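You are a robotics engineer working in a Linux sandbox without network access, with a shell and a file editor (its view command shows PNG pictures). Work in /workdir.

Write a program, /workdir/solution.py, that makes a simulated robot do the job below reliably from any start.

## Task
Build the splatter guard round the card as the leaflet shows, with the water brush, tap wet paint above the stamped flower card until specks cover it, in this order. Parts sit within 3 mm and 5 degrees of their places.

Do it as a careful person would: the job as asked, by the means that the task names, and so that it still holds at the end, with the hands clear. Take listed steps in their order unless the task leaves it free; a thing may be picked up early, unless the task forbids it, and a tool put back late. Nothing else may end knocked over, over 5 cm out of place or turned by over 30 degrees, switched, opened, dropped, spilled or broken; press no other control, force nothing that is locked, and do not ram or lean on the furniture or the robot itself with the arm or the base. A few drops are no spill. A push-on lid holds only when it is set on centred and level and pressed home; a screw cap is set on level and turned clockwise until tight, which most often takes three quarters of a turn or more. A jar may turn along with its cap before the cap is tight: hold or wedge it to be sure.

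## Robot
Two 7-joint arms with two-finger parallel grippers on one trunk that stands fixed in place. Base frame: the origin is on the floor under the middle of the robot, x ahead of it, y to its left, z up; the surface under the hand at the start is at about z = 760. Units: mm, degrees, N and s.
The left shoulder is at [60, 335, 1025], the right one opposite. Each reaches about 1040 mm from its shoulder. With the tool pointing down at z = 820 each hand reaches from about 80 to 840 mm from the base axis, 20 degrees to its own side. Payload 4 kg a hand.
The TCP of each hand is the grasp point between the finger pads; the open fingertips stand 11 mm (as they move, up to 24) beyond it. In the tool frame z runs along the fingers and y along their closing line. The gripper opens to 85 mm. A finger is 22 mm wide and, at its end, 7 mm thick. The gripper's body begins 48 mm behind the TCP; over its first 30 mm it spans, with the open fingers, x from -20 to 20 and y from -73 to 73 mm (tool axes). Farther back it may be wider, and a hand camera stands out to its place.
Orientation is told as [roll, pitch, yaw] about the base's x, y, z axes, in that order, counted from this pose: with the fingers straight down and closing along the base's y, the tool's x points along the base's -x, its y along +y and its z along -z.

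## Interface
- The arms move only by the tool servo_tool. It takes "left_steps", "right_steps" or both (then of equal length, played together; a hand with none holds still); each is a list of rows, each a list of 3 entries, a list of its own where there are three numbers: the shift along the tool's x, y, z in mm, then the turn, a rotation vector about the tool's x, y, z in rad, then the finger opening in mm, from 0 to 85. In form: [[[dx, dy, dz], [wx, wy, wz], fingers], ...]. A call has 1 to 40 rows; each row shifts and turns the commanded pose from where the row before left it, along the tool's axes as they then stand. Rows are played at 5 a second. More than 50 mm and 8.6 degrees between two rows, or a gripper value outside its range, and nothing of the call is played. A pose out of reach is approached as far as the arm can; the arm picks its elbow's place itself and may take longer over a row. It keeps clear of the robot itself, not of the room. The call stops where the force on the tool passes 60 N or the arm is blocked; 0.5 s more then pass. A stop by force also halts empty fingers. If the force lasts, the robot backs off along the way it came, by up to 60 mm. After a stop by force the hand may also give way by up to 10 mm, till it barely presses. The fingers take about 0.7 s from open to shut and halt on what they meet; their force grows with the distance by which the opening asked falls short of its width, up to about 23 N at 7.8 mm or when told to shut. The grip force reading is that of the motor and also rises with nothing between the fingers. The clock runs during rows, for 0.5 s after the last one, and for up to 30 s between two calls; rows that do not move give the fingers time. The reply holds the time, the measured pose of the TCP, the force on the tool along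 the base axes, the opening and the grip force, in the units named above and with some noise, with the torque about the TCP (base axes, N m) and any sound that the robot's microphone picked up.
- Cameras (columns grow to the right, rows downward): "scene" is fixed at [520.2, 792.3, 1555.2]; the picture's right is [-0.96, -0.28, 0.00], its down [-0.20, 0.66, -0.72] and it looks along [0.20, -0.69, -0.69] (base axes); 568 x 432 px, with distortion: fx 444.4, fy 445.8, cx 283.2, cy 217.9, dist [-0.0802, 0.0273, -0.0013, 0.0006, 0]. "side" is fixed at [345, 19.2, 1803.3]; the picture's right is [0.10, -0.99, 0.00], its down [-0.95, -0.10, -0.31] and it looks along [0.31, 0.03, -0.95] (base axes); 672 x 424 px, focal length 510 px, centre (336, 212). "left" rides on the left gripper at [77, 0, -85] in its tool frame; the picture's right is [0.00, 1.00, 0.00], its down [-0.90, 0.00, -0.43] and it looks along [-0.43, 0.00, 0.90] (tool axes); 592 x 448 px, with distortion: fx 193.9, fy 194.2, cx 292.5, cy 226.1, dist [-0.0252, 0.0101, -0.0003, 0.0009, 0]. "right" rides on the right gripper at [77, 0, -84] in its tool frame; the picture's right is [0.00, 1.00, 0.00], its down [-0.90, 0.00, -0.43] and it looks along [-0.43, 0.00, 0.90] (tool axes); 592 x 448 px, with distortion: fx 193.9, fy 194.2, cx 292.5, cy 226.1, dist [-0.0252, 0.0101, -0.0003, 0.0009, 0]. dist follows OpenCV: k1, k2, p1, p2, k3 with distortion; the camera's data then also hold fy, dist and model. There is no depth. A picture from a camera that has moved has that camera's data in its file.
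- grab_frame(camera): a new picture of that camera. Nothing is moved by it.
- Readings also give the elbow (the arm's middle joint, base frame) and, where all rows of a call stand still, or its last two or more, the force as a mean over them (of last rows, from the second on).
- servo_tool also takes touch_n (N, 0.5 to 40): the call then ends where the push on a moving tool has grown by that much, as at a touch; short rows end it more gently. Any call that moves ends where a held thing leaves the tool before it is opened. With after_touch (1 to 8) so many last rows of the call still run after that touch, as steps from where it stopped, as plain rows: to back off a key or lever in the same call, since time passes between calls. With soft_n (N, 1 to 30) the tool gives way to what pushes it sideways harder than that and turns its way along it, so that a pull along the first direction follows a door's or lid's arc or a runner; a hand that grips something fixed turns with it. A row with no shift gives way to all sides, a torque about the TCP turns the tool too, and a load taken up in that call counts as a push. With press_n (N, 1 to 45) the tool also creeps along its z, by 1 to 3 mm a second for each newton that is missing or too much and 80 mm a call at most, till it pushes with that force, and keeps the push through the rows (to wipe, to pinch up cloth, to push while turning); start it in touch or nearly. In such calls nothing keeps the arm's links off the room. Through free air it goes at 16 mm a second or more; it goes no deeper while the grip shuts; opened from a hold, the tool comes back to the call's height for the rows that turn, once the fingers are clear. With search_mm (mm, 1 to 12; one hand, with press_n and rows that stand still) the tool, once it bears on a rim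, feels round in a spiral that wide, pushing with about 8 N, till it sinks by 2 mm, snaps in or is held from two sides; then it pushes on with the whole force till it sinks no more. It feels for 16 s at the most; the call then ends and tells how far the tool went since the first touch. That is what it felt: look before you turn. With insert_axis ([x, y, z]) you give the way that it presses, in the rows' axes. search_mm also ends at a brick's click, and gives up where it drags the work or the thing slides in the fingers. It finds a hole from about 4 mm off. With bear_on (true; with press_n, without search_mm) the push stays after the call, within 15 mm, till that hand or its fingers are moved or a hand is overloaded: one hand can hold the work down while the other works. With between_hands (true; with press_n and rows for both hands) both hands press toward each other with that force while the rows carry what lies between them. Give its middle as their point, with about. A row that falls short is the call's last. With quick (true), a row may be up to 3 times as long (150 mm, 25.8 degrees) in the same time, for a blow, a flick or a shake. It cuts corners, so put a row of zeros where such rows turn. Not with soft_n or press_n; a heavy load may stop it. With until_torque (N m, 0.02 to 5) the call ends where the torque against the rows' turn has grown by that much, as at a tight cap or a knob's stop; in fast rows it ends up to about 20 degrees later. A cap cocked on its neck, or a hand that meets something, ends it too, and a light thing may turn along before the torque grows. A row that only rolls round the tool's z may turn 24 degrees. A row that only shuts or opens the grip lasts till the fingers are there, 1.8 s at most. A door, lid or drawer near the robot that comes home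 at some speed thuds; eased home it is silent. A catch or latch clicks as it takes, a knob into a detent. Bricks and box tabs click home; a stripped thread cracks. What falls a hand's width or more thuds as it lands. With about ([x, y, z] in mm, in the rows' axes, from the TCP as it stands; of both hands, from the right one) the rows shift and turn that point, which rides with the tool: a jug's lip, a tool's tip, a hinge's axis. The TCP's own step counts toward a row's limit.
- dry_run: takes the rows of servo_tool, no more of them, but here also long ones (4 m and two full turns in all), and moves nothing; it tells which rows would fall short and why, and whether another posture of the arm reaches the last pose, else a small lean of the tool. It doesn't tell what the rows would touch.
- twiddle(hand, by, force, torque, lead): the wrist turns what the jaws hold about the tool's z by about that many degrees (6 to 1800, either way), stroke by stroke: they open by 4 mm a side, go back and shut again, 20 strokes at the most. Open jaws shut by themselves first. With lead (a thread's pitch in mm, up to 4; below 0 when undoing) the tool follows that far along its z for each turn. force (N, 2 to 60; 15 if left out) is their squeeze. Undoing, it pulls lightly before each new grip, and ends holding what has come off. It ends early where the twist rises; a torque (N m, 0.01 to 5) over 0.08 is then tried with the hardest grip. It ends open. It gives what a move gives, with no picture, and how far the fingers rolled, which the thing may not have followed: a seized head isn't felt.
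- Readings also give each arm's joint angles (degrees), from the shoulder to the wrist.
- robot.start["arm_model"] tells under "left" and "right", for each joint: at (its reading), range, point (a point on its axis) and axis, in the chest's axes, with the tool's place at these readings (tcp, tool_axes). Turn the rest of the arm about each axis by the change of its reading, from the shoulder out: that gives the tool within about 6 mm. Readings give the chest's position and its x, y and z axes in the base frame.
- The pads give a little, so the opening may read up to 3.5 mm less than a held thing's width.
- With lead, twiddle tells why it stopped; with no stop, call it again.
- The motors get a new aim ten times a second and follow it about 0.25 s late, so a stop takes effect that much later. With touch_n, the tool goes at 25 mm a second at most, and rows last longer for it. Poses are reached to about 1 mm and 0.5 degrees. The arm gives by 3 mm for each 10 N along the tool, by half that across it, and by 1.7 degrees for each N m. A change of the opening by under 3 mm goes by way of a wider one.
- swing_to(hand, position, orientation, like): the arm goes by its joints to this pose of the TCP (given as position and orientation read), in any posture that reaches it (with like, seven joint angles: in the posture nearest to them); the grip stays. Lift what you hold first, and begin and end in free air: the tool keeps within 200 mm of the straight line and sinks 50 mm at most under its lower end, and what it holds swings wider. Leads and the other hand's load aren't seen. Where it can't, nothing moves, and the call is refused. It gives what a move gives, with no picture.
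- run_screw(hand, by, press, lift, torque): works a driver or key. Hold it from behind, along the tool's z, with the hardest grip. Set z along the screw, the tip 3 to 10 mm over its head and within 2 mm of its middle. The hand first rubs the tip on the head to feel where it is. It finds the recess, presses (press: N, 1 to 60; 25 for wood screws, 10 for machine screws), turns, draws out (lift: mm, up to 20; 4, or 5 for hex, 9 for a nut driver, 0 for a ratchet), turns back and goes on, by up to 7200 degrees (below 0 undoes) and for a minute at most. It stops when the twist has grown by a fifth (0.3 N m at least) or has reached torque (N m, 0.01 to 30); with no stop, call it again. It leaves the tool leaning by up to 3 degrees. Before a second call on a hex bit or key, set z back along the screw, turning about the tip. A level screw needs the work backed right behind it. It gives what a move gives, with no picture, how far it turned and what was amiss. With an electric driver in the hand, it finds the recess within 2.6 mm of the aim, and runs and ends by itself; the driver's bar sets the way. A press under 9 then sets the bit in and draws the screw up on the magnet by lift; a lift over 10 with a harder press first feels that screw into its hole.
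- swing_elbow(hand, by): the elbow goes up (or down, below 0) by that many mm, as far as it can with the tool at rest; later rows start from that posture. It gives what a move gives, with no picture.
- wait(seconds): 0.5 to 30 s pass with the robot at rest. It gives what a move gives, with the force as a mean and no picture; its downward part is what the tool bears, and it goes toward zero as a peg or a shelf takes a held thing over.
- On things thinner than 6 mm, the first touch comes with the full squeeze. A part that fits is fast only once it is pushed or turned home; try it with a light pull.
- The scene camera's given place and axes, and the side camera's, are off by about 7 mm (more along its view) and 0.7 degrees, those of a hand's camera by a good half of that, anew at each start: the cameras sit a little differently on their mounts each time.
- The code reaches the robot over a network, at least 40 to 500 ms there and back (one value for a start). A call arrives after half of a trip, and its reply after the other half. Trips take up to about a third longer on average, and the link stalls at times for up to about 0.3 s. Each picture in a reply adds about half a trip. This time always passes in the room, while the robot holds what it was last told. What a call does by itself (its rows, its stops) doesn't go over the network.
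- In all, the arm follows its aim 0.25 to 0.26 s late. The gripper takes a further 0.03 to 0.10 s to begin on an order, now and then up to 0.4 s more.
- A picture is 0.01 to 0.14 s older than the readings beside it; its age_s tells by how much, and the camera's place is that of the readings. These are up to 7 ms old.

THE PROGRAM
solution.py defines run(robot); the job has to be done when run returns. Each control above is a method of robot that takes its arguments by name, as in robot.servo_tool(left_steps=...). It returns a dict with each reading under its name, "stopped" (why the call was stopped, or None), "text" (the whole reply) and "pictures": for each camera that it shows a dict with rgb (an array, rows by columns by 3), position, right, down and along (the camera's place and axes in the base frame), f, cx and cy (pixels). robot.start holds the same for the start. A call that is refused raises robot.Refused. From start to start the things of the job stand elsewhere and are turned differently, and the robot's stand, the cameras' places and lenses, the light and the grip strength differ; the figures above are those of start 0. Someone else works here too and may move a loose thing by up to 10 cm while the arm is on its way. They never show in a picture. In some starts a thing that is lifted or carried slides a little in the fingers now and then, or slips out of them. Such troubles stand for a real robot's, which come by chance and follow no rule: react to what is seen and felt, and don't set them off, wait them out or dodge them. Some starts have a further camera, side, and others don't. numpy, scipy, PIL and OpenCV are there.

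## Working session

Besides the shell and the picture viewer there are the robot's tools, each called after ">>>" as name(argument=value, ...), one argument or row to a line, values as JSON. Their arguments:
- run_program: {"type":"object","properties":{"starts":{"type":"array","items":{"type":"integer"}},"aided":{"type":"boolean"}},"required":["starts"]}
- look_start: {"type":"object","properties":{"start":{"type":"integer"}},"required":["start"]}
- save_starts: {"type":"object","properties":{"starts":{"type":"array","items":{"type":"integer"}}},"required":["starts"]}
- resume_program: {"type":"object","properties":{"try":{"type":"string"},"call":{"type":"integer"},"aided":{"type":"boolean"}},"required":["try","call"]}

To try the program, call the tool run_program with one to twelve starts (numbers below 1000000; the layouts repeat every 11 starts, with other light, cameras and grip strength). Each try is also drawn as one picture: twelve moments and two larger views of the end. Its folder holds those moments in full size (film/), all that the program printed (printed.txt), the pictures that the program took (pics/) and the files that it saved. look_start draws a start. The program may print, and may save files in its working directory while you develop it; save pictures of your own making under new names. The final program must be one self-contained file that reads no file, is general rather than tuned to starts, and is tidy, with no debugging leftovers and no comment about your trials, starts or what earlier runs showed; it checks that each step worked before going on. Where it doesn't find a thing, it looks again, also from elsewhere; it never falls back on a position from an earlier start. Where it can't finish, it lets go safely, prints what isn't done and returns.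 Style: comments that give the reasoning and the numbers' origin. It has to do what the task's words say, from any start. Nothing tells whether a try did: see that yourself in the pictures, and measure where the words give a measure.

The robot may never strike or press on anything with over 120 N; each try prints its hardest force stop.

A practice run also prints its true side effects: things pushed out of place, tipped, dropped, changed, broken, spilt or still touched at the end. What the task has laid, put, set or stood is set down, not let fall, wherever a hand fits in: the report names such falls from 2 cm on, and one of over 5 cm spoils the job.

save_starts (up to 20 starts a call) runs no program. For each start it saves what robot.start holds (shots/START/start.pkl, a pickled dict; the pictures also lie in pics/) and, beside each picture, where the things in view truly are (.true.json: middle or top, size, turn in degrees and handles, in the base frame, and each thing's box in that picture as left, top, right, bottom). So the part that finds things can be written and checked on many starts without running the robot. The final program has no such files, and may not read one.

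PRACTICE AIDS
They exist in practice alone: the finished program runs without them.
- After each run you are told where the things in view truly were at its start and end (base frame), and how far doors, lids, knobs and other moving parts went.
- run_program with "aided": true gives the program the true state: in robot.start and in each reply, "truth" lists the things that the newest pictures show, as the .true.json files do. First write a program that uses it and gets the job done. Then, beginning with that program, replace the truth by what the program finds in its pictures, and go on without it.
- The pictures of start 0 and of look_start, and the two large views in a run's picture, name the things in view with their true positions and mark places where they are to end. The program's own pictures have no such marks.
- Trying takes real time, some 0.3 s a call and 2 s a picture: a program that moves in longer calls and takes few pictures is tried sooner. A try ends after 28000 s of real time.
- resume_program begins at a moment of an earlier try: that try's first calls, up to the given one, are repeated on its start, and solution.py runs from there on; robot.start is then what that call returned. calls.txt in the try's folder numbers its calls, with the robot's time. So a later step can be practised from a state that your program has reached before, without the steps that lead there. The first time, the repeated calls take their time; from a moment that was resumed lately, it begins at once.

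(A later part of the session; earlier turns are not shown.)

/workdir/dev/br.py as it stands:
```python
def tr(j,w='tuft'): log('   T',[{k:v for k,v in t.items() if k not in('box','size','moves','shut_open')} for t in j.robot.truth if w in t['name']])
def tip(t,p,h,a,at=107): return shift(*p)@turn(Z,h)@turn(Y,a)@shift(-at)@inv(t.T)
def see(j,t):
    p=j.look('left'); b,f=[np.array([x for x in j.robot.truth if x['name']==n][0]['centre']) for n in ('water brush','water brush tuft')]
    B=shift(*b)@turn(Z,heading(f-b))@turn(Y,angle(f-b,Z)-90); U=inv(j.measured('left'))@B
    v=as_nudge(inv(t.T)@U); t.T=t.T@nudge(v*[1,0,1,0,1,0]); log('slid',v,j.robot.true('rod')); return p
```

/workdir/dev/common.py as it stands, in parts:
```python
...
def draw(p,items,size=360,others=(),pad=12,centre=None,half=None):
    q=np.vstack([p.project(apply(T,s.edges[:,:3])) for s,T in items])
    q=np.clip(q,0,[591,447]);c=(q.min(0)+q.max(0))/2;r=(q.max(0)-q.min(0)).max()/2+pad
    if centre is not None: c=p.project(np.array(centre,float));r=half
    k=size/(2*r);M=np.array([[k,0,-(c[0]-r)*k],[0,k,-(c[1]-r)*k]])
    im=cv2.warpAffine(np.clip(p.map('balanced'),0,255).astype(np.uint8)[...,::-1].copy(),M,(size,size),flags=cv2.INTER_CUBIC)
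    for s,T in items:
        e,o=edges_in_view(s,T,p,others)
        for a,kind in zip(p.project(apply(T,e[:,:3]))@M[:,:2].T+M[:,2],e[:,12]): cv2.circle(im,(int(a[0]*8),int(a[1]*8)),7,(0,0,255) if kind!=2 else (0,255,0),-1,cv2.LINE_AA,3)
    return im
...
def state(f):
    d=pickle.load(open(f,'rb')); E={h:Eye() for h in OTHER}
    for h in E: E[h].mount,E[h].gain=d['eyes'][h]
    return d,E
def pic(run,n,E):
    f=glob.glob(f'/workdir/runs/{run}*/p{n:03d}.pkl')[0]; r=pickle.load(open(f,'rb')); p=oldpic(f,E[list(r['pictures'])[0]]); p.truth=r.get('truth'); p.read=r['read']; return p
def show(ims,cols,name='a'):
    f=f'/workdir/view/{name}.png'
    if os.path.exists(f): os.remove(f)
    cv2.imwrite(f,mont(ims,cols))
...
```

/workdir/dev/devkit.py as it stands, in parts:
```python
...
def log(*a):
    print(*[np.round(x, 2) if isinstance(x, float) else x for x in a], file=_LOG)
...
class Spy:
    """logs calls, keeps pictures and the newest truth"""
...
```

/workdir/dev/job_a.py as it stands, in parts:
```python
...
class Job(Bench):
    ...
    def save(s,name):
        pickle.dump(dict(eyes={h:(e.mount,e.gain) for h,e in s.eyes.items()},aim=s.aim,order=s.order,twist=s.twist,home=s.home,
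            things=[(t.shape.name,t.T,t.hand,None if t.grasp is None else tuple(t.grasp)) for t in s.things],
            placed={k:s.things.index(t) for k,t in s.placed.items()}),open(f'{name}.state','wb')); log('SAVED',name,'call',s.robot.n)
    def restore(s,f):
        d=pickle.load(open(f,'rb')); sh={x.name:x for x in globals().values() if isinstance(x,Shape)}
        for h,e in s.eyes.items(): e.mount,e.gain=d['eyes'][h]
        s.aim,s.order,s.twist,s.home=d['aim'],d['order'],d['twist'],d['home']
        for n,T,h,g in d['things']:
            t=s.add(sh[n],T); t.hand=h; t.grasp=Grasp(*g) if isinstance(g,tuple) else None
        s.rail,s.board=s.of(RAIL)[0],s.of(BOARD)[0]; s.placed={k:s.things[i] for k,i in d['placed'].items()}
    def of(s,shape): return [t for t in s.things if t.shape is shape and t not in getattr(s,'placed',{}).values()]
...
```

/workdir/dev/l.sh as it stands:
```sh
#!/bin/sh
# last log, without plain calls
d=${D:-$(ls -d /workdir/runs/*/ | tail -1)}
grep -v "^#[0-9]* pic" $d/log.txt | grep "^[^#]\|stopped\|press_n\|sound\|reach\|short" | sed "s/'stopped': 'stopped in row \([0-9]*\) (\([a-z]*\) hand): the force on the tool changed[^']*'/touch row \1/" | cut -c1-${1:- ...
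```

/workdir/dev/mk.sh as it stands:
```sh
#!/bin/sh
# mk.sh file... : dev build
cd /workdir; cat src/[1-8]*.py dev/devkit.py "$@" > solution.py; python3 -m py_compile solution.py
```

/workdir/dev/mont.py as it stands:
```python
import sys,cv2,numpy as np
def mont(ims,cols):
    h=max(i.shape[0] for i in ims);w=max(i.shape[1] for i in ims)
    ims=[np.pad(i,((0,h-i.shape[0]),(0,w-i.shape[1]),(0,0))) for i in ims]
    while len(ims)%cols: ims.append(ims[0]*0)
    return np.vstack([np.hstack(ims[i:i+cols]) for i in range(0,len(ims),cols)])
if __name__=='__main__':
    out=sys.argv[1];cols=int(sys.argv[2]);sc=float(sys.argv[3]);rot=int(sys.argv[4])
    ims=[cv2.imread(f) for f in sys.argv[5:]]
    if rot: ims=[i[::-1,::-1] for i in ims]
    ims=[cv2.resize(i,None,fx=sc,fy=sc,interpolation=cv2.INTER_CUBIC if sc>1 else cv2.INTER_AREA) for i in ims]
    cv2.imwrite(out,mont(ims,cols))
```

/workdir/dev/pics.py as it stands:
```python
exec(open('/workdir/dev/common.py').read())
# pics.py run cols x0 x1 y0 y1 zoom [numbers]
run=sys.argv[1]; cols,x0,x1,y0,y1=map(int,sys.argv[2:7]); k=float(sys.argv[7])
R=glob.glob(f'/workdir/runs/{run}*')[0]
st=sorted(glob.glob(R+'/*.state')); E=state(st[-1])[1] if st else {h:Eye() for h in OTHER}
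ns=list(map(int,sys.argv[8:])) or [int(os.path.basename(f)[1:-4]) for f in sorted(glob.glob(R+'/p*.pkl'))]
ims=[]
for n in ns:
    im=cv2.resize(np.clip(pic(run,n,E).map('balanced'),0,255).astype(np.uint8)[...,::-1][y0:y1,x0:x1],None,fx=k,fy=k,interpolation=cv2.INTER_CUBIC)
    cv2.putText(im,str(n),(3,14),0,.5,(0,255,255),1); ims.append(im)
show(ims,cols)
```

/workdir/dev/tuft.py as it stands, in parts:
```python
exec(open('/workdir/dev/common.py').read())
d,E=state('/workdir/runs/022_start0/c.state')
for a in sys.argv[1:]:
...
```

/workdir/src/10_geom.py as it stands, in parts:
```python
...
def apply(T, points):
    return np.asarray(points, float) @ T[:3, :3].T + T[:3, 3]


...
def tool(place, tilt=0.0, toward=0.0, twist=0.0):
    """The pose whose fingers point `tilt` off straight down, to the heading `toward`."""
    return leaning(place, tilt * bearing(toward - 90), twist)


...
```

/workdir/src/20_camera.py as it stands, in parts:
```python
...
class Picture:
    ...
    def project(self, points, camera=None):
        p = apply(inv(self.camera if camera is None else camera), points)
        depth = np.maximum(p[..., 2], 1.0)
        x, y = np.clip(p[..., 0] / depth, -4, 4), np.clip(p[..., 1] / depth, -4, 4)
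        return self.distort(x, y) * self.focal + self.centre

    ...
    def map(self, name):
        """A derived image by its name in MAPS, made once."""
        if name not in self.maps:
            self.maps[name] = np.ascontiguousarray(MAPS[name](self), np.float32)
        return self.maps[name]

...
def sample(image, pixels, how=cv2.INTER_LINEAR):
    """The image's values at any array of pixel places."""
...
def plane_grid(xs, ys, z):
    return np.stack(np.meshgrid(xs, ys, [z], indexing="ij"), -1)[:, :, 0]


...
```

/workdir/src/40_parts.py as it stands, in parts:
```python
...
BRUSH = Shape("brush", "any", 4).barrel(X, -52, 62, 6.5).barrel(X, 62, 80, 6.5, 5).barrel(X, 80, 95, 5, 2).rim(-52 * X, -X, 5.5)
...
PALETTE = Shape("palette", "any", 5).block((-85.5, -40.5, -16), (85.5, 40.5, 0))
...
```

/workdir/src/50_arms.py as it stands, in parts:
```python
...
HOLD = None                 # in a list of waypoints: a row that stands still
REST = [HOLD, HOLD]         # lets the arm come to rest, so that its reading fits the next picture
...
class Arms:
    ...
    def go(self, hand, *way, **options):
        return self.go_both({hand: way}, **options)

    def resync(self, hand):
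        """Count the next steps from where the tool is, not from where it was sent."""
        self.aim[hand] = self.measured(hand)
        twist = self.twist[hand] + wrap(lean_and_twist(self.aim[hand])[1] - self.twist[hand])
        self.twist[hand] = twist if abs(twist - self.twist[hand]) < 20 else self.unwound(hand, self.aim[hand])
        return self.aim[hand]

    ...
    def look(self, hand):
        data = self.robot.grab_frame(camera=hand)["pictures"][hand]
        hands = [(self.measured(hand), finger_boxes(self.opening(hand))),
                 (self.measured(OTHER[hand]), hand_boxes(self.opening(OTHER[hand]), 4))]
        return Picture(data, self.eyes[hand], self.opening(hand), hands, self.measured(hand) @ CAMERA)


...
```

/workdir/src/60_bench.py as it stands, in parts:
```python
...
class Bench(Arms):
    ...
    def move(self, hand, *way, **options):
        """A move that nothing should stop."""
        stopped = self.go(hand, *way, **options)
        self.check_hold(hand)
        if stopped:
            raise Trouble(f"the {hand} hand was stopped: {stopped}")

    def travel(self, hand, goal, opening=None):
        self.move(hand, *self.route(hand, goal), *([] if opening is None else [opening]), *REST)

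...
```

View /workdir/view/a.png

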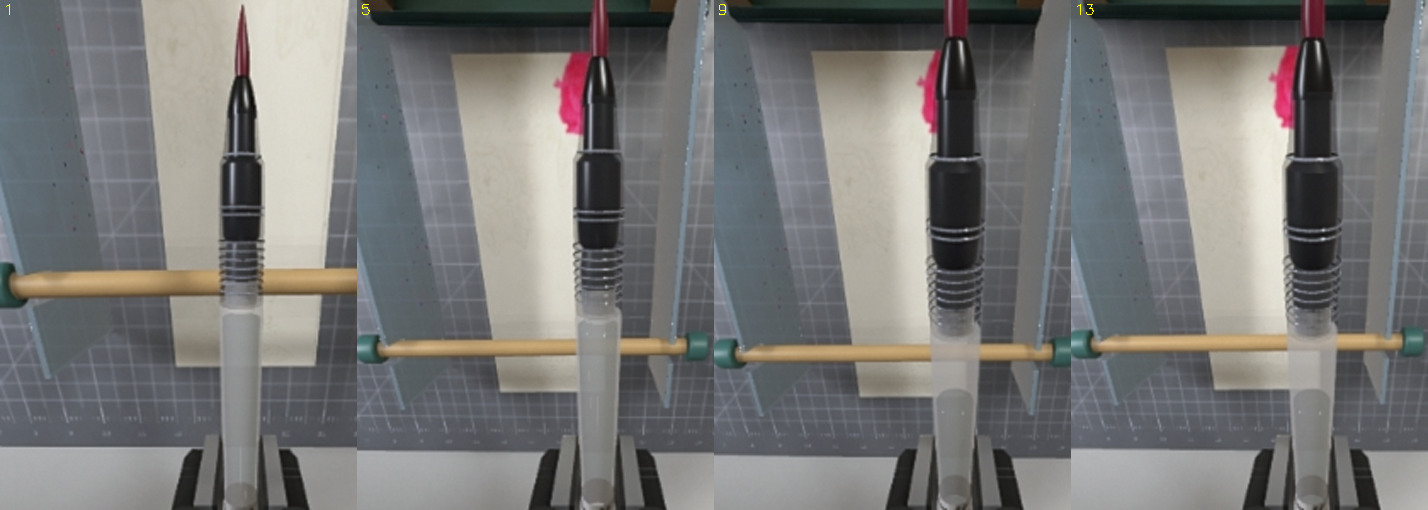

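```bash
cd /workdir; cat > dev/main_a.py <<'E'
def run(robot):
    j=Job(Spy(robot)); j.restore('/workdir/runs/023_start0/b.state'); j.resync('left')
    t=j.of(BRUSH)[0]; pal=j.of(PALETTE)[0]; rod=np.array([695,278,822.7])
    def dab(x,y,z):
        p=apply(pal.T,[x,y,0]); p[2]=z; return tip(t,p,-105,50)
    def at(up,x=45,a=0): return tip(t,rod+[0,0,11.5/np.cos(np.radians(a))+up],0,a,x)
    view=tool((680,300,930),0,0,0)
    j.move('left',dab(12,26,800)); j.move('left',dab(12,26,768),*REST,*REST,dab(12,26,800),*REST,step=10); j.look('left')
    j.move('left',0,0,dab(-11,28,800),*REST); j.look('left')
    j.move('left',dab(-11,28,768),*REST,step=10); j.look('left')
    j.move('left',*[dab(-11+d,28,767) for d in (-3,3)*4],dab(-11,28,810),*REST,step=10); j.look('left')
    j.travel('left',at(30)); j.look('left'); j.go('left',HOLD); j.save('a')
    j.move('left',*[w for k in range(12) for w in (at(-8-k*.7),at(30))],view,*REST,step=49); see(j,t)
    j.go('left',HOLD); j.save('b')
E
dev/mk.sh dev/job_a.py dev/br.py dev/main_a.py
```

```text
(no output)
```

>>> resume_program(
  try="023_start0",
  call=207,
  aided=true,
)

```text
start 0: the program ran to its end; ended at 372 s after 15 calls; force stops 0; side effects: none; picture: runs/029_start0/film.png
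truly, at the start (base frame, mm): grooved post middle [617.0, -103.0, 812.0], turned -90.0 degrees; long guard panel middle [691.0, 15.0, 805.0], turned 0.0 degrees; grooved post middle [618.0, -248.0, 801.0], turned -38.0 degrees; long guard panel middle [691.0, -23.0, 805.0], turned 0.0 degrees; short guard panel middle [687.0, -61.0, 798.0], turned 0.0 degrees; wooden guard brace middle [687.0, -150.0, 774.0], turned 0.0 degrees; wooden tapping rod middle [687.0, -186.0, 786.0], turned -90.0 degrees; water brush middle [710.0, 116.0, 770.0], turned 90.0 degrees; stamped flower card middle [743.0, 278.0, 763.0], its own corners [[635.0, 322.0, 763.0], [636.0, 233.0, 763.0], [852.0, 235.0, 763.0], [851.0, 323.0, 763.0]], 100% lying open; water brush head middle [640.0, 116.0, 770.0], turned 90.0 degrees; small project board middle [687.0, -85.0, 773.0], turned -90.0 degrees; cutting mat middle [801.0, 350.0, 761.0], turned -90.0 degrees; sponge middle [845.0, -325.0, 776.0]
truly, at the end (base frame, mm): grooved post middle [876.0, 359.0, 808.0], turned 0.0 degrees; long guard panel middle [763.0, 359.0, 799.0], turned 0.0 degrees; grooved post middle [877.0, 198.0, 808.0], turned 0.0 degrees; long guard panel middle [765.0, 197.0, 799.0], turned 1.0 degrees; short guard panel middle [876.0, 278.0, 806.0], turned -90.0 degrees; wooden guard brace middle [876.0, 278.0, 842.0], turned -90.0 degrees; wooden tapping rod middle [695.0, 278.0, 823.0], turned -179.0 degrees; water brush middle [691.0, 301.0, 911.0], turned -89.0 degrees; stamped flower card middle [743.0, 278.0, 763.0], its own corners [[635.0, 321.0, 763.0], [636.0, 233.0, 763.0], [852.0, 235.0, 763.0], [851.0, 323.0, 763.0]], 100% lying open; water brush head middle [761.0, 301.0, 920.0], turned -89.0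 degrees; water brush tuft middle [792.0, 301.0, 924.0], turned to 0.0 degrees (shut 0.0, open 65.0); cutting mat middle [801.0, 350.0, 761.0], turned -90.0 degrees; green guard rail middle [876.0, 279.0, 770.0], turned -90.0 degrees; porcelain palette middle [721.0, 536.0, 771.0], turned -56.0 degrees; splatter guard leaflet middle [984.0, 360.0, 902.0], turned -90.0 degrees; brush cover middle [956.0, 94.0, 771.0], turned 20.0 degrees
truly, parts that move: water brush tuft turns from 0 (shut) to 65 (open) degrees: -0.1 at the start, -0.3 to 0.1 on the way, 0 at the end
```

```bash
cd /workdir; cut -c1-200 runs/029_start0/log.txt | grep -v pic; python3 dev/pics.py 029 6 210 380 0 240 1.45
```

```text
#1 t348.2  L1 [765.3, 600.0, 905.9] F[0.2, -0.1, 0.2] w13.2   
#2 t351.6  L14 [764.0, 601.4, 906.2] F[-0.3, 0.6, 0.0] w13.2 q[16, 67, 55, 58, -4, 47, 110]   
#4 t353.4  L5 [752.3, 622.2, 905.9] F[-0.6, 0.3, 0.1] w12.5   
#6 t355.4  L6 [754.4, 621.1, 873.4] F[-1.1, -0.1, 1.1] w12.5   
#8 t359.1  L15 [754.4, 620.1, 916.1] F[0.3, 0.1, -0.7] w12.5 q[16, 65, 55, 60, -3, 46, 112]   
#10 t363.3  L17 [634.1, 278.2, 884.1] F[0.7, 0.3, -0.9] w12.5 q[32, 53, 57, 73, -44, 76, 24]   
#12 t364.3  L1 [634.2, 278.4, 884.1] F[-0.3, -0.2, -0.1] w12.5   
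SAVED a call 12
#13 t370.5  L28 [676.4, 301.6, 927.9] F[-0.2, -0.1, 0.1] w12.9 q[24, 55, 56, 57, -43, 86, 20]   
slid [-0.43 -0.62  3.    0.22 -7.23  0.25] [([695.0, 278.0, 823.0], -179.0, 90, [810.0, 836.0], None)]
#15 t371.5  L1 [676.3, 301.5, 927.4] F[0.4, 0.5, -0.8] w12.9   
SAVED b call 15
```

View /workdir/view/a.png

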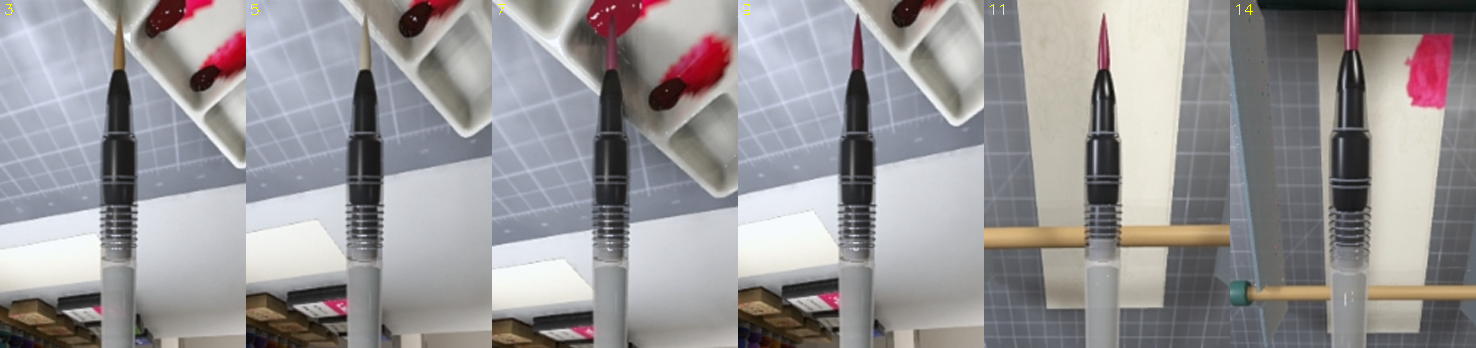

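```bash
cd /workdir; cat > dev/main_a.py <<'E'
def run(robot):
    j=Job(Spy(robot)); j.restore('/workdir/runs/029_start0/a.state'); j.resync('left')
    t=j.of(BRUSH)[0]; rod=np.array([695,278,822.7])
    def at(up,x=45,a=0): return tip(t,rod+[0,0,11.5/np.cos(np.radians(a))+up],0,a,x)
    view=tool((680,325,920),0,0,0)
    for x,a,up,over in ((45,0,20,3),(45,0,40,5),(45,0,80,7),(45,-5,130,10)):
        j.move('left',at(up,x,a),*REST)
        j.move('left',at(-over,x,a),HOLD,at(60,x,a),*REST,step=149,quick=True); log(j.last['text'].split('chest axes')[1][55:])
        j.move('left',view,*REST); see(j,t)
    j.go('left',HOLD); j.save('b')
E
dev/mk.sh dev/job_a.py dev/br.py dev/main_a.py
```

```text
(no output)
```

>>> resume_program(
  try="029_start0",
  call=219,
  aided=true,
)

```text
start 0: the program ran to its end; ended at 383 s after 17 calls; force stops 0; side effects: none; picture: runs/030_start0/film.png
truly, at the start (base frame, mm): grooved post middle [617.0, -103.0, 812.0], turned -90.0 degrees; long guard panel middle [691.0, 15.0, 805.0], turned 0.0 degrees; grooved post middle [618.0, -248.0, 801.0], turned -38.0 degrees; long guard panel middle [691.0, -23.0, 805.0], turned 0.0 degrees; short guard panel middle [687.0, -61.0, 798.0], turned 0.0 degrees; wooden guard brace middle [687.0, -150.0, 774.0], turned 0.0 degrees; wooden tapping rod middle [687.0, -186.0, 786.0], turned -90.0 degrees; water brush middle [710.0, 116.0, 770.0], turned 90.0 degrees; stamped flower card middle [743.0, 278.0, 763.0], its own corners [[635.0, 322.0, 763.0], [636.0, 233.0, 763.0], [852.0, 235.0, 763.0], [851.0, 323.0, 763.0]], 100% lying open; water brush head middle [640.0, 116.0, 770.0], turned 90.0 degrees; small project board middle [687.0, -85.0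, 773.0], turned -90.0 degrees; cutting mat middle [801.0, 350.0, 761.0], turned -90.0 degrees; sponge middle [845.0, -325.0, 776.0]
truly, at the end (base frame, mm): grooved post middle [876.0, 359.0, 808.0], turned 0.0 degrees; long guard panel middle [763.0, 359.0, 799.0], turned 0.0 degrees; grooved post middle [876.0, 198.0, 808.0], turned 0.0 degrees; long guard panel middle [765.0, 197.0, 799.0], turned 1.0 degrees; short guard panel middle [876.0, 278.0, 806.0], turned -90.0 degrees; wooden guard brace middle [876.0, 278.0, 842.0], turned -90.0 degrees; wooden tapping rod middle [695.0, 278.0, 823.0], turned -179.0 degrees; water brush middle [694.0, 329.0, 908.0], turned -88.0 degrees; stamped flower card middle [743.0, 278.0, 763.0], its own corners [[635.0, 321.0, 763.0], [636.0, 233.0, 763.0], [852.0, 235.0, 763.0], [851.0, 323.0, 763.0]], 100% lying open; water brush head middle [760.0, 329.0, 928.0], turned -88.0 degrees; water brush tuft middle [791.0, 329.0, 937.0], turned to 0.0 degrees (shut 0.0, open 65.0); cutting mat middle [801.0, 350.0, 761.0], turned -90.0 degrees; green guard rail middle [876.0, 279.0, 770.0], turned -90.0 degrees; porcelain palette middle [721.0, 536.0, 771.0], turned -56.0 degrees; splatter guard leaflet middle [984.0, 360.0, 902.0], turned -90.0 degrees; brush cover middle [956.0, 94.0, 771.0], turned 20.0 degrees
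truly, parts that move: water brush tuft turns from 0 (shut) to 65 (open) degrees: -0.1 at the start, -0.3 to 0.1 on the way, 0 at the end
```

```bash
cd /workdir; cut -c1-200 runs/030_start0/log.txt | grep -v pic; python3 dev/pics.py 030 4 270 450 0 260 2
```

```text
#1 t365.5  L3 [635.9, 277.5, 872.9] F[0.2, -1.0, 0.4] w12.8   
#2 t367.1  L5 [636.7, 279.3, 912.8] F[-0.1, -0.4, -0.7] w12.8 {'quick': 1.0}  

#3 t368.5  L4 [682.6, 326.0, 918.5] F[-0.2, 0.1, -1.2] w12.8   
slid [ 0.43  0.04  1.46  0.3  -1.8  -0.2 ] [([695.0, 278.0, 823.0], -179.0, 90, [810.0, 836.0], None)]
#5 t370.0  L4 [629.9, 279.6, 891.2] F[-0.4, -0.7, 0.6] w12.8   
#6 t371.6  L5 [635.9, 275.7, 910.9] F[-0.2, -0.3, -1.0] w13.3 {'quick': 1.0}  

#7 t373.0  L4 [680.1, 321.0, 918.7] F[0.4, -0.9, -0.7] w13.3   
slid [-0.45  0.03  1.81  0.19 -5.71 -0.12] [([695.0, 278.0, 823.0], -179.0, 90, [810.0, 836.0], None)]
#9 t374.6  L4 [638.3, 277.4, 931.4] F[-0.5, -0.8, -0.8] w13.3   
#10 t376.2  L5 [636.5, 279.2, 910.6] F[0.9, -0.1, 0.5] w13.3 {'quick': 1.0}  

#11 t377.6  L4 [681.1, 327.4, 921.0] F[0.0, 0.8, 0.3] w13.3   
slid [-0.96  0.55  0.78 -0.04 -5.47 -0.2 ] [([695.0, 278.0, 823.0], -179.0, 90, [810.0, 836.0], None)]
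#13 t379.1  L4 [637.4, 279.9, 976.8] F[-0.6, -0.1, 0.3] w13.3   
#14 t380.9  L5 [640.1, 284.2, 910.8] F[1.7, 0.1, -0.3] w13.3 {'quick': 1.0}  

#15 t382.3  L4 [679.7, 328.8, 921.1] F[0.2, 0.1, 0.4] w13.3   
slid [ 0.9   0.17  1.82  0.05 -3.87 -0.22] [([695.0, 278.0, 823.0], -179.0, 90, [810.0, 836.0], None)]
#17 t383.2  L1 [679.5, 328.6, 920.8] F[0.8, 1.0, 0.3] w13.3   
SAVED b call 17
```

View /workdir/view/a.png

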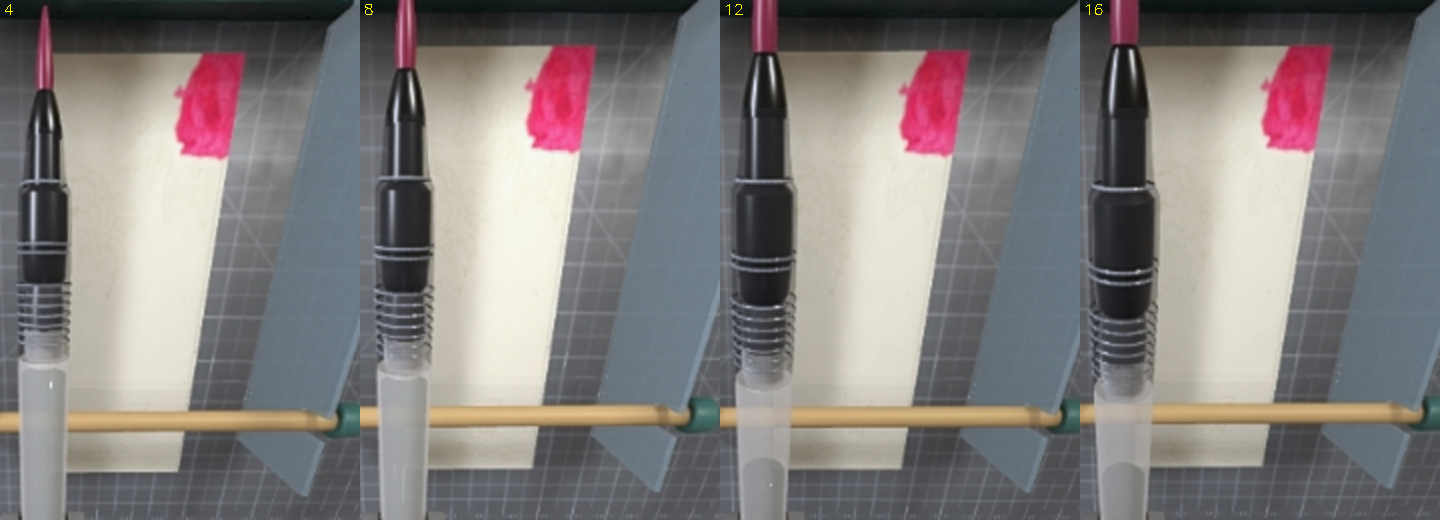

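```bash
cd /workdir; cat > dev/main_a.py <<'E'
def run(robot):
    j=Job(Spy(robot)); j.restore('/workdir/runs/029_start0/a.state'); j.resync('left')
    t=j.of(BRUSH)[0]; pal=j.of(PALETTE)[0]; rod=np.array([695,278,822.7])
    def dab(x,y,z):
        p=apply(pal.T,[x,y,0]); p[2]=z; return tip(t,p,-105,50)
    def at(up,x=45,a=0): return tip(t,rod+[0,0,11.5/np.cos(np.radians(a))+up],0,a,x)
    view=tool((680,325,920),0,0,0)
    j.travel('left',dab(-11,27,785)); j.look('left')
    for k in range(3):
        j.move('left',10,10,0,0,*REST); j.look('left')
        j.move('left',*[dab(-11+d,27,768) for d in (-3,3)*8],dab(-11,27,775),*REST,step=10); j.look('left')
    j.move('left',dab(-11,27,810))
    j.travel('left',at(60)); j.go('left',HOLD); j.save('a')
    j.move('left',at(-6),HOLD,at(60),*REST,step=149,quick=True); j.move('left',view,*REST); see(j,t)
    j.move('left',at(140),*REST)
    j.move('left',*[at(15),HOLD,at(140),HOLD]*4,*REST,step=149,quick=True); j.move('left',view,*REST); see(j,t)
    j.go('left',HOLD); j.save('b')
E
dev/mk.sh dev/job_a.py dev/br.py dev/main_a.py
```

```text
(no output)
```

>>> resume_program(
  try="029_start0",
  call=219,
  aided=true,
)

```text
start 0: the program ran to its end; ended at 408 s after 25 calls; force stops 0; side effects: none; picture: runs/031_start0/film.png
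truly, at the start (base frame, mm): grooved post middle [617.0, -103.0, 812.0], turned -90.0 degrees; long guard panel middle [691.0, 15.0, 805.0], turned 0.0 degrees; grooved post middle [618.0, -248.0, 801.0], turned -38.0 degrees; long guard panel middle [691.0, -23.0, 805.0], turned 0.0 degrees; short guard panel middle [687.0, -61.0, 798.0], turned 0.0 degrees; wooden guard brace middle [687.0, -150.0, 774.0], turned 0.0 degrees; wooden tapping rod middle [687.0, -186.0, 786.0], turned -90.0 degrees; water brush middle [710.0, 116.0, 770.0], turned 90.0 degrees; stamped flower card middle [743.0, 278.0, 763.0], its own corners [[635.0, 322.0, 763.0], [636.0, 233.0, 763.0], [852.0, 235.0, 763.0], [851.0, 323.0, 763.0]], 100% lying open; water brush head middle [640.0, 116.0, 770.0], turned 90.0 degrees; small project board middle [687.0, -85.0, 773.0], turned -90.0 degrees; cutting mat middle [801.0, 350.0, 761.0], turned -90.0 degrees; sponge middle [845.0, -325.0, 776.0]
truly, at the end (base frame, mm): grooved post middle [876.0, 359.0, 808.0], turned 0.0 degrees; long guard panel middle [763.0, 359.0, 799.0], turned 0.0 degrees; grooved post middle [877.0, 198.0, 808.0], turned 0.0 degrees; long guard panel middle [765.0, 197.0, 799.0], turned 1.0 degrees; short guard panel middle [876.0, 278.0, 806.0], turned -90.0 degrees; wooden guard brace middle [876.0, 278.0, 842.0], turned -90.0 degrees; wooden tapping rod middle [695.0, 278.0, 823.0], turned -179.0 degrees; water brush middle [694.0, 328.0, 897.0], turned -90.0 degrees; stamped flower card middle [743.0, 278.0, 763.0], its own corners [[635.0, 321.0, 763.0], [636.0, 233.0, 763.0], [852.0, 235.0, 763.0], [851.0, 323.0, 763.0]], 100% lying open; water brush head middle [763.0, 329.0, 901.0], turned -90.0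 degrees; water brush tuft middle [795.0, 329.0, 902.0], turned to 0.0 degrees (shut 0.0, open 65.0); cutting mat middle [801.0, 350.0, 761.0], turned -90.0 degrees; green guard rail middle [876.0, 279.0, 770.0], turned -90.0 degrees; porcelain palette middle [721.0, 536.0, 771.0], turned -56.0 degrees; splatter guard leaflet middle [984.0, 360.0, 902.0], turned -90.0 degrees; brush cover middle [956.0, 94.0, 771.0], turned 20.0 degrees
truly, parts that move: water brush tuft turns from 0 (shut) to 65 (open) degrees: 0.1 at the start, 0 to 0.2 on the way, 0 at the end
```

```bash
cd /workdir; cut -c1-200 runs/031_start0/log.txt | grep -v "^#"; python3 dev/pics.py 031 5 250 450 0 220 1.45
```

```text
SAVED a call 17
slid [ 0.5  -0.31  1.13  0.1  -2.83  0.2 ] [([695.0, 278.0, 823.0], -179.0, 90, [810.0, 836.0], None)]
slid [ 0.1   0.64 -0.01 -0.1   0.   -0.09] [([695.0, 278.0, 823.0], -179.0, 90, [810.0, 836.0], None)]
SAVED b call 25
```

View /workdir/view/a.png

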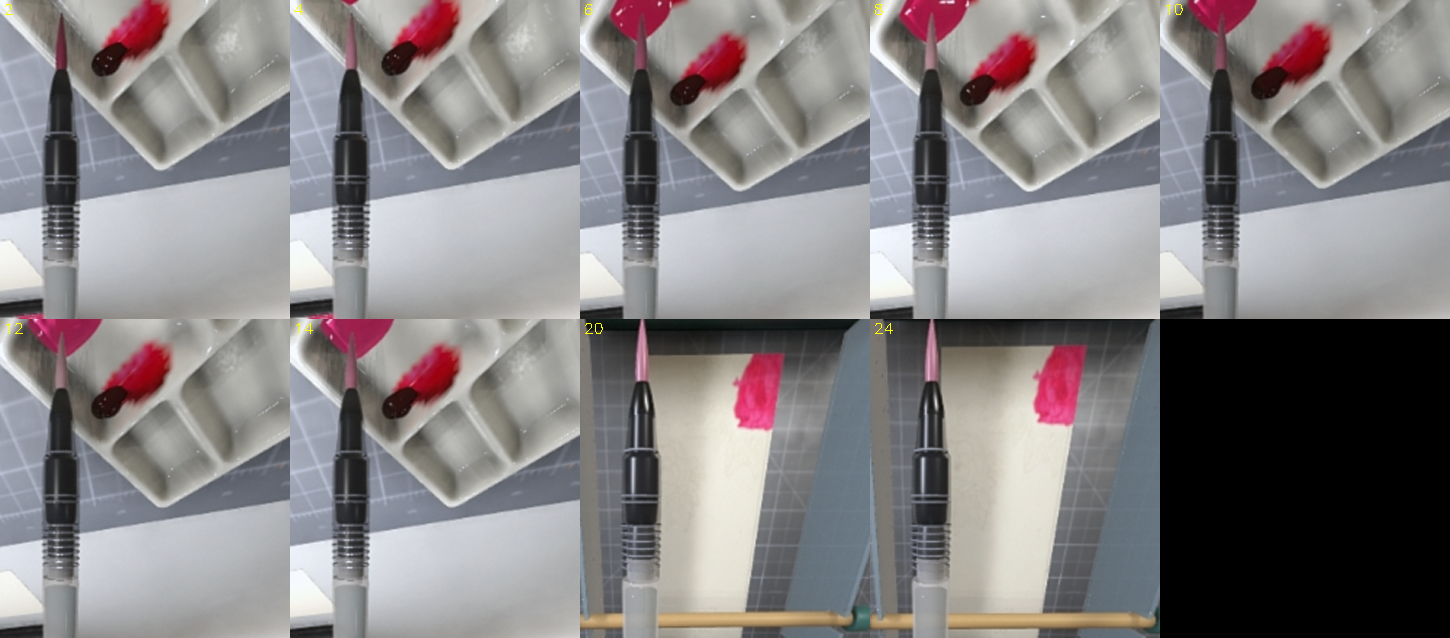

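```bash
cd /workdir; cat > dev/main_a.py <<'E'
def run(robot):
    j=Job(Spy(robot)); j.restore('/workdir/runs/031_start0/a.state'); j.resync('left')
    t=j.of(BRUSH)[0]; pal=j.of(PALETTE)[0]; rod=np.array([695,278,822.7])
    def at(up,x=45,a=0): return tip(t,rod+[0,0,11.5/np.cos(np.radians(a))+up],0,a,x)
    view=tool((680,325,920),0,0,0)
    j.move('left',at(70,65),*REST)
    j.move('left',at(-25,65),HOLD,at(60,65),*REST,step=49); j.move('left',view,*REST); see(j,t)
    j.move('left',at(110,65,-10),*REST)
    j.move('left',at(-35,65,-10),HOLD,at(60,65,-10),*REST,step=149,quick=True); j.move('left',view,*REST); see(j,t)
    j.go('left',HOLD); j.save('b')
E
dev/mk.sh dev/job_a.py dev/br.py dev/main_a.py
```

```text
(no output)
```

>>> resume_program(
  try="031_start0",
  call=236,
  aided=true,
)

```text
start 0: the program ran to its end; ended at 405 s after 9 calls; force stops 0; side effects: none; picture: runs/032_start0/film.png
truly, at the start (base frame, mm): grooved post middle [617.0, -103.0, 812.0], turned -90.0 degrees; long guard panel middle [691.0, 15.0, 805.0], turned 0.0 degrees; grooved post middle [618.0, -248.0, 801.0], turned -38.0 degrees; long guard panel middle [691.0, -23.0, 805.0], turned 0.0 degrees; short guard panel middle [687.0, -61.0, 798.0], turned 0.0 degrees; wooden guard brace middle [687.0, -150.0, 774.0], turned 0.0 degrees; wooden tapping rod middle [687.0, -186.0, 786.0], turned -90.0 degrees; water brush middle [710.0, 116.0, 770.0], turned 90.0 degrees; stamped flower card middle [743.0, 278.0, 763.0], its own corners [[635.0, 322.0, 763.0], [636.0, 233.0, 763.0], [852.0, 235.0, 763.0], [851.0, 323.0, 763.0]], 100% lying open; water brush head middle [640.0, 116.0, 770.0], turned 90.0 degrees; small project board middle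 [687.0, -85.0, 773.0], turned -90.0 degrees; cutting mat middle [801.0, 350.0, 761.0], turned -90.0 degrees; sponge middle [845.0, -325.0, 776.0]
truly, at the end (base frame, mm): grooved post middle [876.0, 359.0, 808.0], turned 0.0 degrees; long guard panel middle [766.0, 359.0, 799.0], turned 0.0 degrees; grooved post middle [876.0, 198.0, 808.0], turned 0.0 degrees; long guard panel middle [766.0, 197.0, 799.0], turned 1.0 degrees; short guard panel middle [876.0, 279.0, 806.0], turned -90.0 degrees; wooden guard brace middle [876.0, 278.0, 842.0], turned -90.0 degrees; wooden tapping rod middle [698.0, 278.0, 823.0], turned -180.0 degrees; water brush middle [690.0, 326.0, 913.0], turned -87.0 degrees; stamped flower card middle [743.0, 278.0, 763.0], its own corners [[635.0, 321.0, 763.0], [636.0, 233.0, 763.0], [852.0, 235.0, 763.0], [851.0, 323.0, 763.0]], 100% lying open; water brush head middle [746.0, 327.0, 954.0], turned -87.0 degrees; water brush tuft middle [772.0, 327.0, 972.0], turned to 0.0 degrees (shut 0.0, open 65.0); cutting mat middle [801.0, 350.0, 761.0], turned -90.0 degrees; green guard rail middle [876.0, 279.0, 770.0], turned -90.0 degrees; porcelain palette middle [721.0, 536.0, 771.0], turned -56.0 degrees; splatter guard leaflet middle [984.0, 360.0, 902.0], turned -90.0 degrees; brush cover middle [956.0, 94.0, 771.0], turned 20.0 degrees
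truly, parts that move: water brush tuft turns from 0 (shut) to 65 (open) degrees: 0.1 at the start, 0 to 0.2 on the way, 0 at the end
```

```bash
cd /workdir; cut -c1-200 runs/032_start0/log.txt | grep -v "pic"; python3 dev/pics.py 032 2 200 500 0 300 2
```

```text
#1 t396.3  L3 [614.6, 277.6, 924.5] F[0.2, -1.0, 0.4] w12.8   
#2 t398.3  L7 [616.3, 279.0, 910.6] F[0.0, -0.5, -0.6] w13.3   
#3 t399.7  L4 [677.6, 325.0, 921.5] F[0.0, -0.9, -0.9] w13.3   
slid [ -0.6   -0.07   5.43  -0.13 -15.4   -0.19] [([694.0, 277.0, 823.0], -179.0, 90, [811.0, 835.0], None)]
#5 t401.3  L4 [616.8, 279.1, 947.3] F[-0.7, 0.8, -0.3] w13.3   
#6 t403.0  L5 [616.2, 280.4, 894.1] F[-0.4, -0.5, 0.3] w13.3 {'quick': 1.0}  
#7 t404.4  L4 [678.4, 326.2, 918.2] F[0.4, -0.9, -0.7] w13.3   
slid [ -0.48  -0.23   8.76   0.31 -20.89   0.41] [([698.0, 278.0, 823.0], -180.0, 90, [811.0, 835.0], None)]
#9 t405.4  L1 [678.3, 326.1, 918.0] F[0.2, -0.1, 0.3] w13.3   
SAVED b call 9
```

View /workdir/view/a.png

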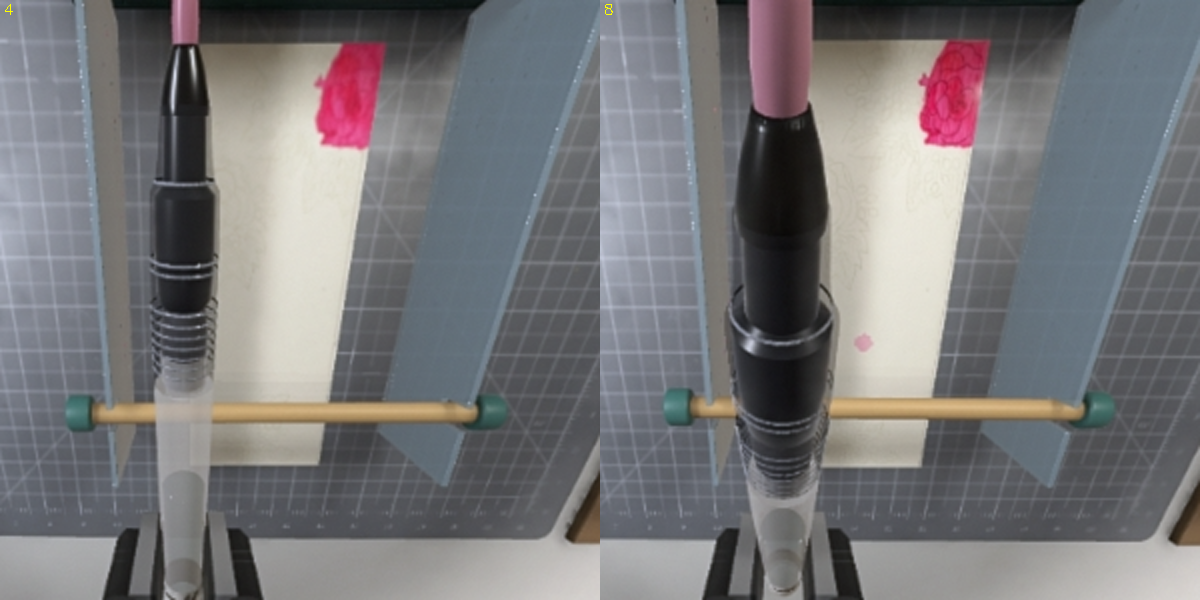

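```bash
cd /workdir; cat > dev/card.py <<'E'
exec(open('/workdir/dev/common.py').read())
d,E=state('/workdir/runs/022_start0/c.state')
ims=[]
for a in sys.argv[1:]:
    run,ns=a.split(':')
    for n in ns.split(','):
        p=pic(run,int(n),E); g=plane_grid(np.arange(880,600,-.4),np.arange(360,190,-.4),763.4)
        im=np.clip(sample(p.map('balanced'),p.project(g),cv2.INTER_CUBIC)*1.15,0,255).astype(np.uint8)[...,::-1].copy()
        cv2.putText(im,run+':'+n,(3,14),0,.5,(0,255,255),1); ims.append(im)
if len(ims)>3: ims=[cv2.resize(i,None,fx=.7,fy=.7,interpolation=cv2.INTER_AREA) for i in ims]
show(ims,min(len(ims),5))
E
python3 dev/card.py 032:4,8
```

```text
(no output)
```

View /workdir/view/a.png

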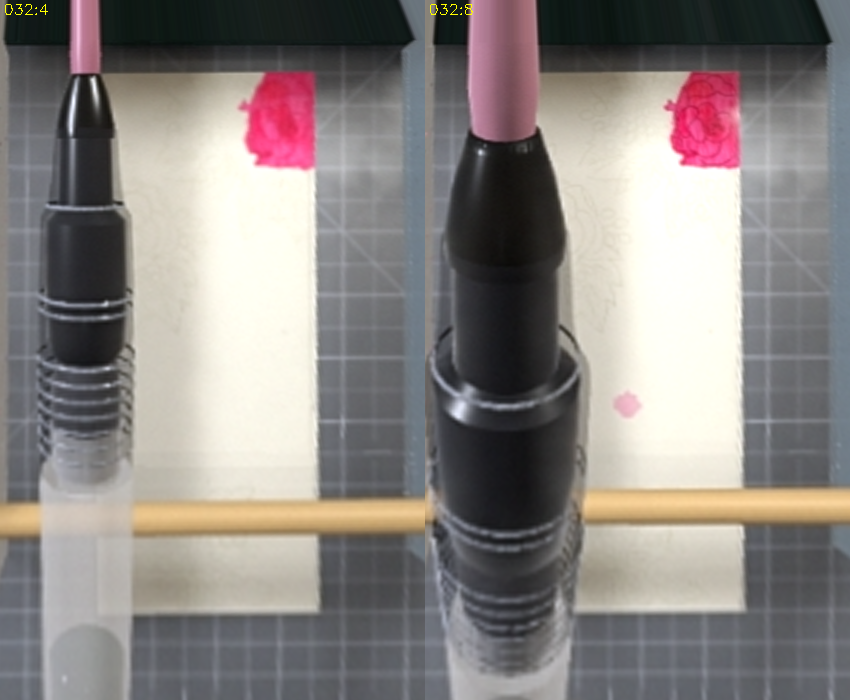

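```bash
cd /workdir; cat > dev/main_a.py <<'E'
def run(robot):
    j=Job(Spy(robot)); j.restore('/workdir/runs/029_start0/a.state'); j.resync('left')
    t=j.of(BRUSH)[0]; pal=j.of(PALETTE)[0]; rod=np.array([695,278,822.7])
    def at(up,x=45,a=0): return tip(t,rod+[0,0,11.5/np.cos(np.radians(a))+up],0,a,x)
    view=tool((680,345,920),0,0,0)
    j.move('left',at(120,45,-20),*REST)
    j.move('left',*[at(10,45,4),at(120,45,-20)]*4,*REST,step=149,swing=25,quick=True); j.move('left',view,*REST); see(j,t)
    j.move('left',at(110,65,0),*REST)
    j.move('left',at(-35,65,0),HOLD,at(60,65,0),*REST,step=149,quick=True); j.move('left',view,*REST); see(j,t)
    j.move('left',at(110,15,-15),*REST)
    j.move('left',at(-15,15,-15),HOLD,at(60,15,-15),*REST,step=149,quick=True); j.move('left',view,*REST); see(j,t)
    j.go('left',HOLD); j.save('b')
E
dev/mk.sh dev/job_a.py dev/br.py dev/main_a.py
```

```text
(no output)
```

>>> resume_program(
  try="029_start0",
  call=219,
  aided=true,
)

```text
start 0: the program ran to its end; ended at 383 s after 13 calls; force stops 0; side effects: none; picture: runs/033_start0/film.png
truly, at the start (base frame, mm): grooved post middle [617.0, -103.0, 812.0], turned -90.0 degrees; long guard panel middle [691.0, 15.0, 805.0], turned 0.0 degrees; grooved post middle [618.0, -248.0, 801.0], turned -38.0 degrees; long guard panel middle [691.0, -23.0, 805.0], turned 0.0 degrees; short guard panel middle [687.0, -61.0, 798.0], turned 0.0 degrees; wooden guard brace middle [687.0, -150.0, 774.0], turned 0.0 degrees; wooden tapping rod middle [687.0, -186.0, 786.0], turned -90.0 degrees; water brush middle [710.0, 116.0, 770.0], turned 90.0 degrees; stamped flower card middle [743.0, 278.0, 763.0], its own corners [[635.0, 322.0, 763.0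], [636.0, 233.0, 763.0], [852.0, 235.0, 763.0], [851.0, 323.0, 763.0]], 100% lying open; water brush head middle [640.0, 116.0, 770.0], turned 90.0 degrees; small project board middle [687.0, -85.0, 773.0], turned -90.0 degrees; cutting mat middle [801.0, 350.0, 761.0], turned -90.0 degrees; sponge middle [845.0, -325.0, 776.0]
truly, at the end (base frame, mm): grooved post middle [876.0, 359.0, 808.0], turned 0.0 degrees; long guard panel middle [763.0, 359.0, 799.0], turned 0.0 degrees; grooved post middle [876.0, 198.0, 808.0], turned 0.0 degrees; long guard panel middle [765.0, 197.0, 799.0], turned 1.0 degrees; short guard panel middle [876.0, 278.0, 806.0], turned -90.0 degrees; wooden guard brace middle [876.0, 278.0, 842.0], turned -90.0 degrees; wooden tapping rod middle [696.0, 278.0, 823.0], turned -179.0 degrees; water brush middle [691.0, 348.0, 917.0], turned -87.0 degrees; stamped flower card middle [743.0, 278.0, 763.0], its own corners [[635.0, 321.0, 763.0], [636.0, 233.0, 763.0], [852.0, 235.0, 763.0], [851.0, 323.0, 763.0]], 100% lying open; water brush head middle [746.0, 348.0, 960.0], turned -87.0 degrees; water brush tuft middle [770.0, 348.0, 980.0], turned to 0.0 degrees (shut 0.0, open 65.0); cutting mat middle [801.0, 350.0, 761.0], turned -90.0 degrees; porcelain palette middle [721.0, 536.0, 771.0], turned -56.0 degrees; green guard rail middle [876.0, 279.0, 770.0], turned -90.0 degrees; splatter guard leaflet middle [984.0, 360.0, 902.0], turned -90.0 degrees; brush cover middle [956.0, 94.0, 771.0], turned 20.0 degrees
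truly, parts that move: water brush tuft turns from 0 (shut) to 65 (open) degrees: 0.1 at the start, 0 to 0.1 on the way, 0 at the end
```

```bash
cd /workdir; dev/l.sh; python3 dev/card.py 033:4,8,12
```

```text
slid [ 0.1  -0.16  0.63  0.3  -0.    0.37] [([695.0, 278.0, 823.0], -179.0, 90, [810.0, 836.0], None)]
slid [ -1.38  -0.04   8.03  -0.12 -23.37  -0.08] [([695.0, 278.0, 823.0], -179.0, 90, [810.0, 836.0], None)]
slid [ -0.69  -0.24   6.74   0.18 -15.4    0.5 ] [([696.0, 278.0, 823.0], -179.0, 90, [813.0, 833.0], None)]
SAVED b call 13
```

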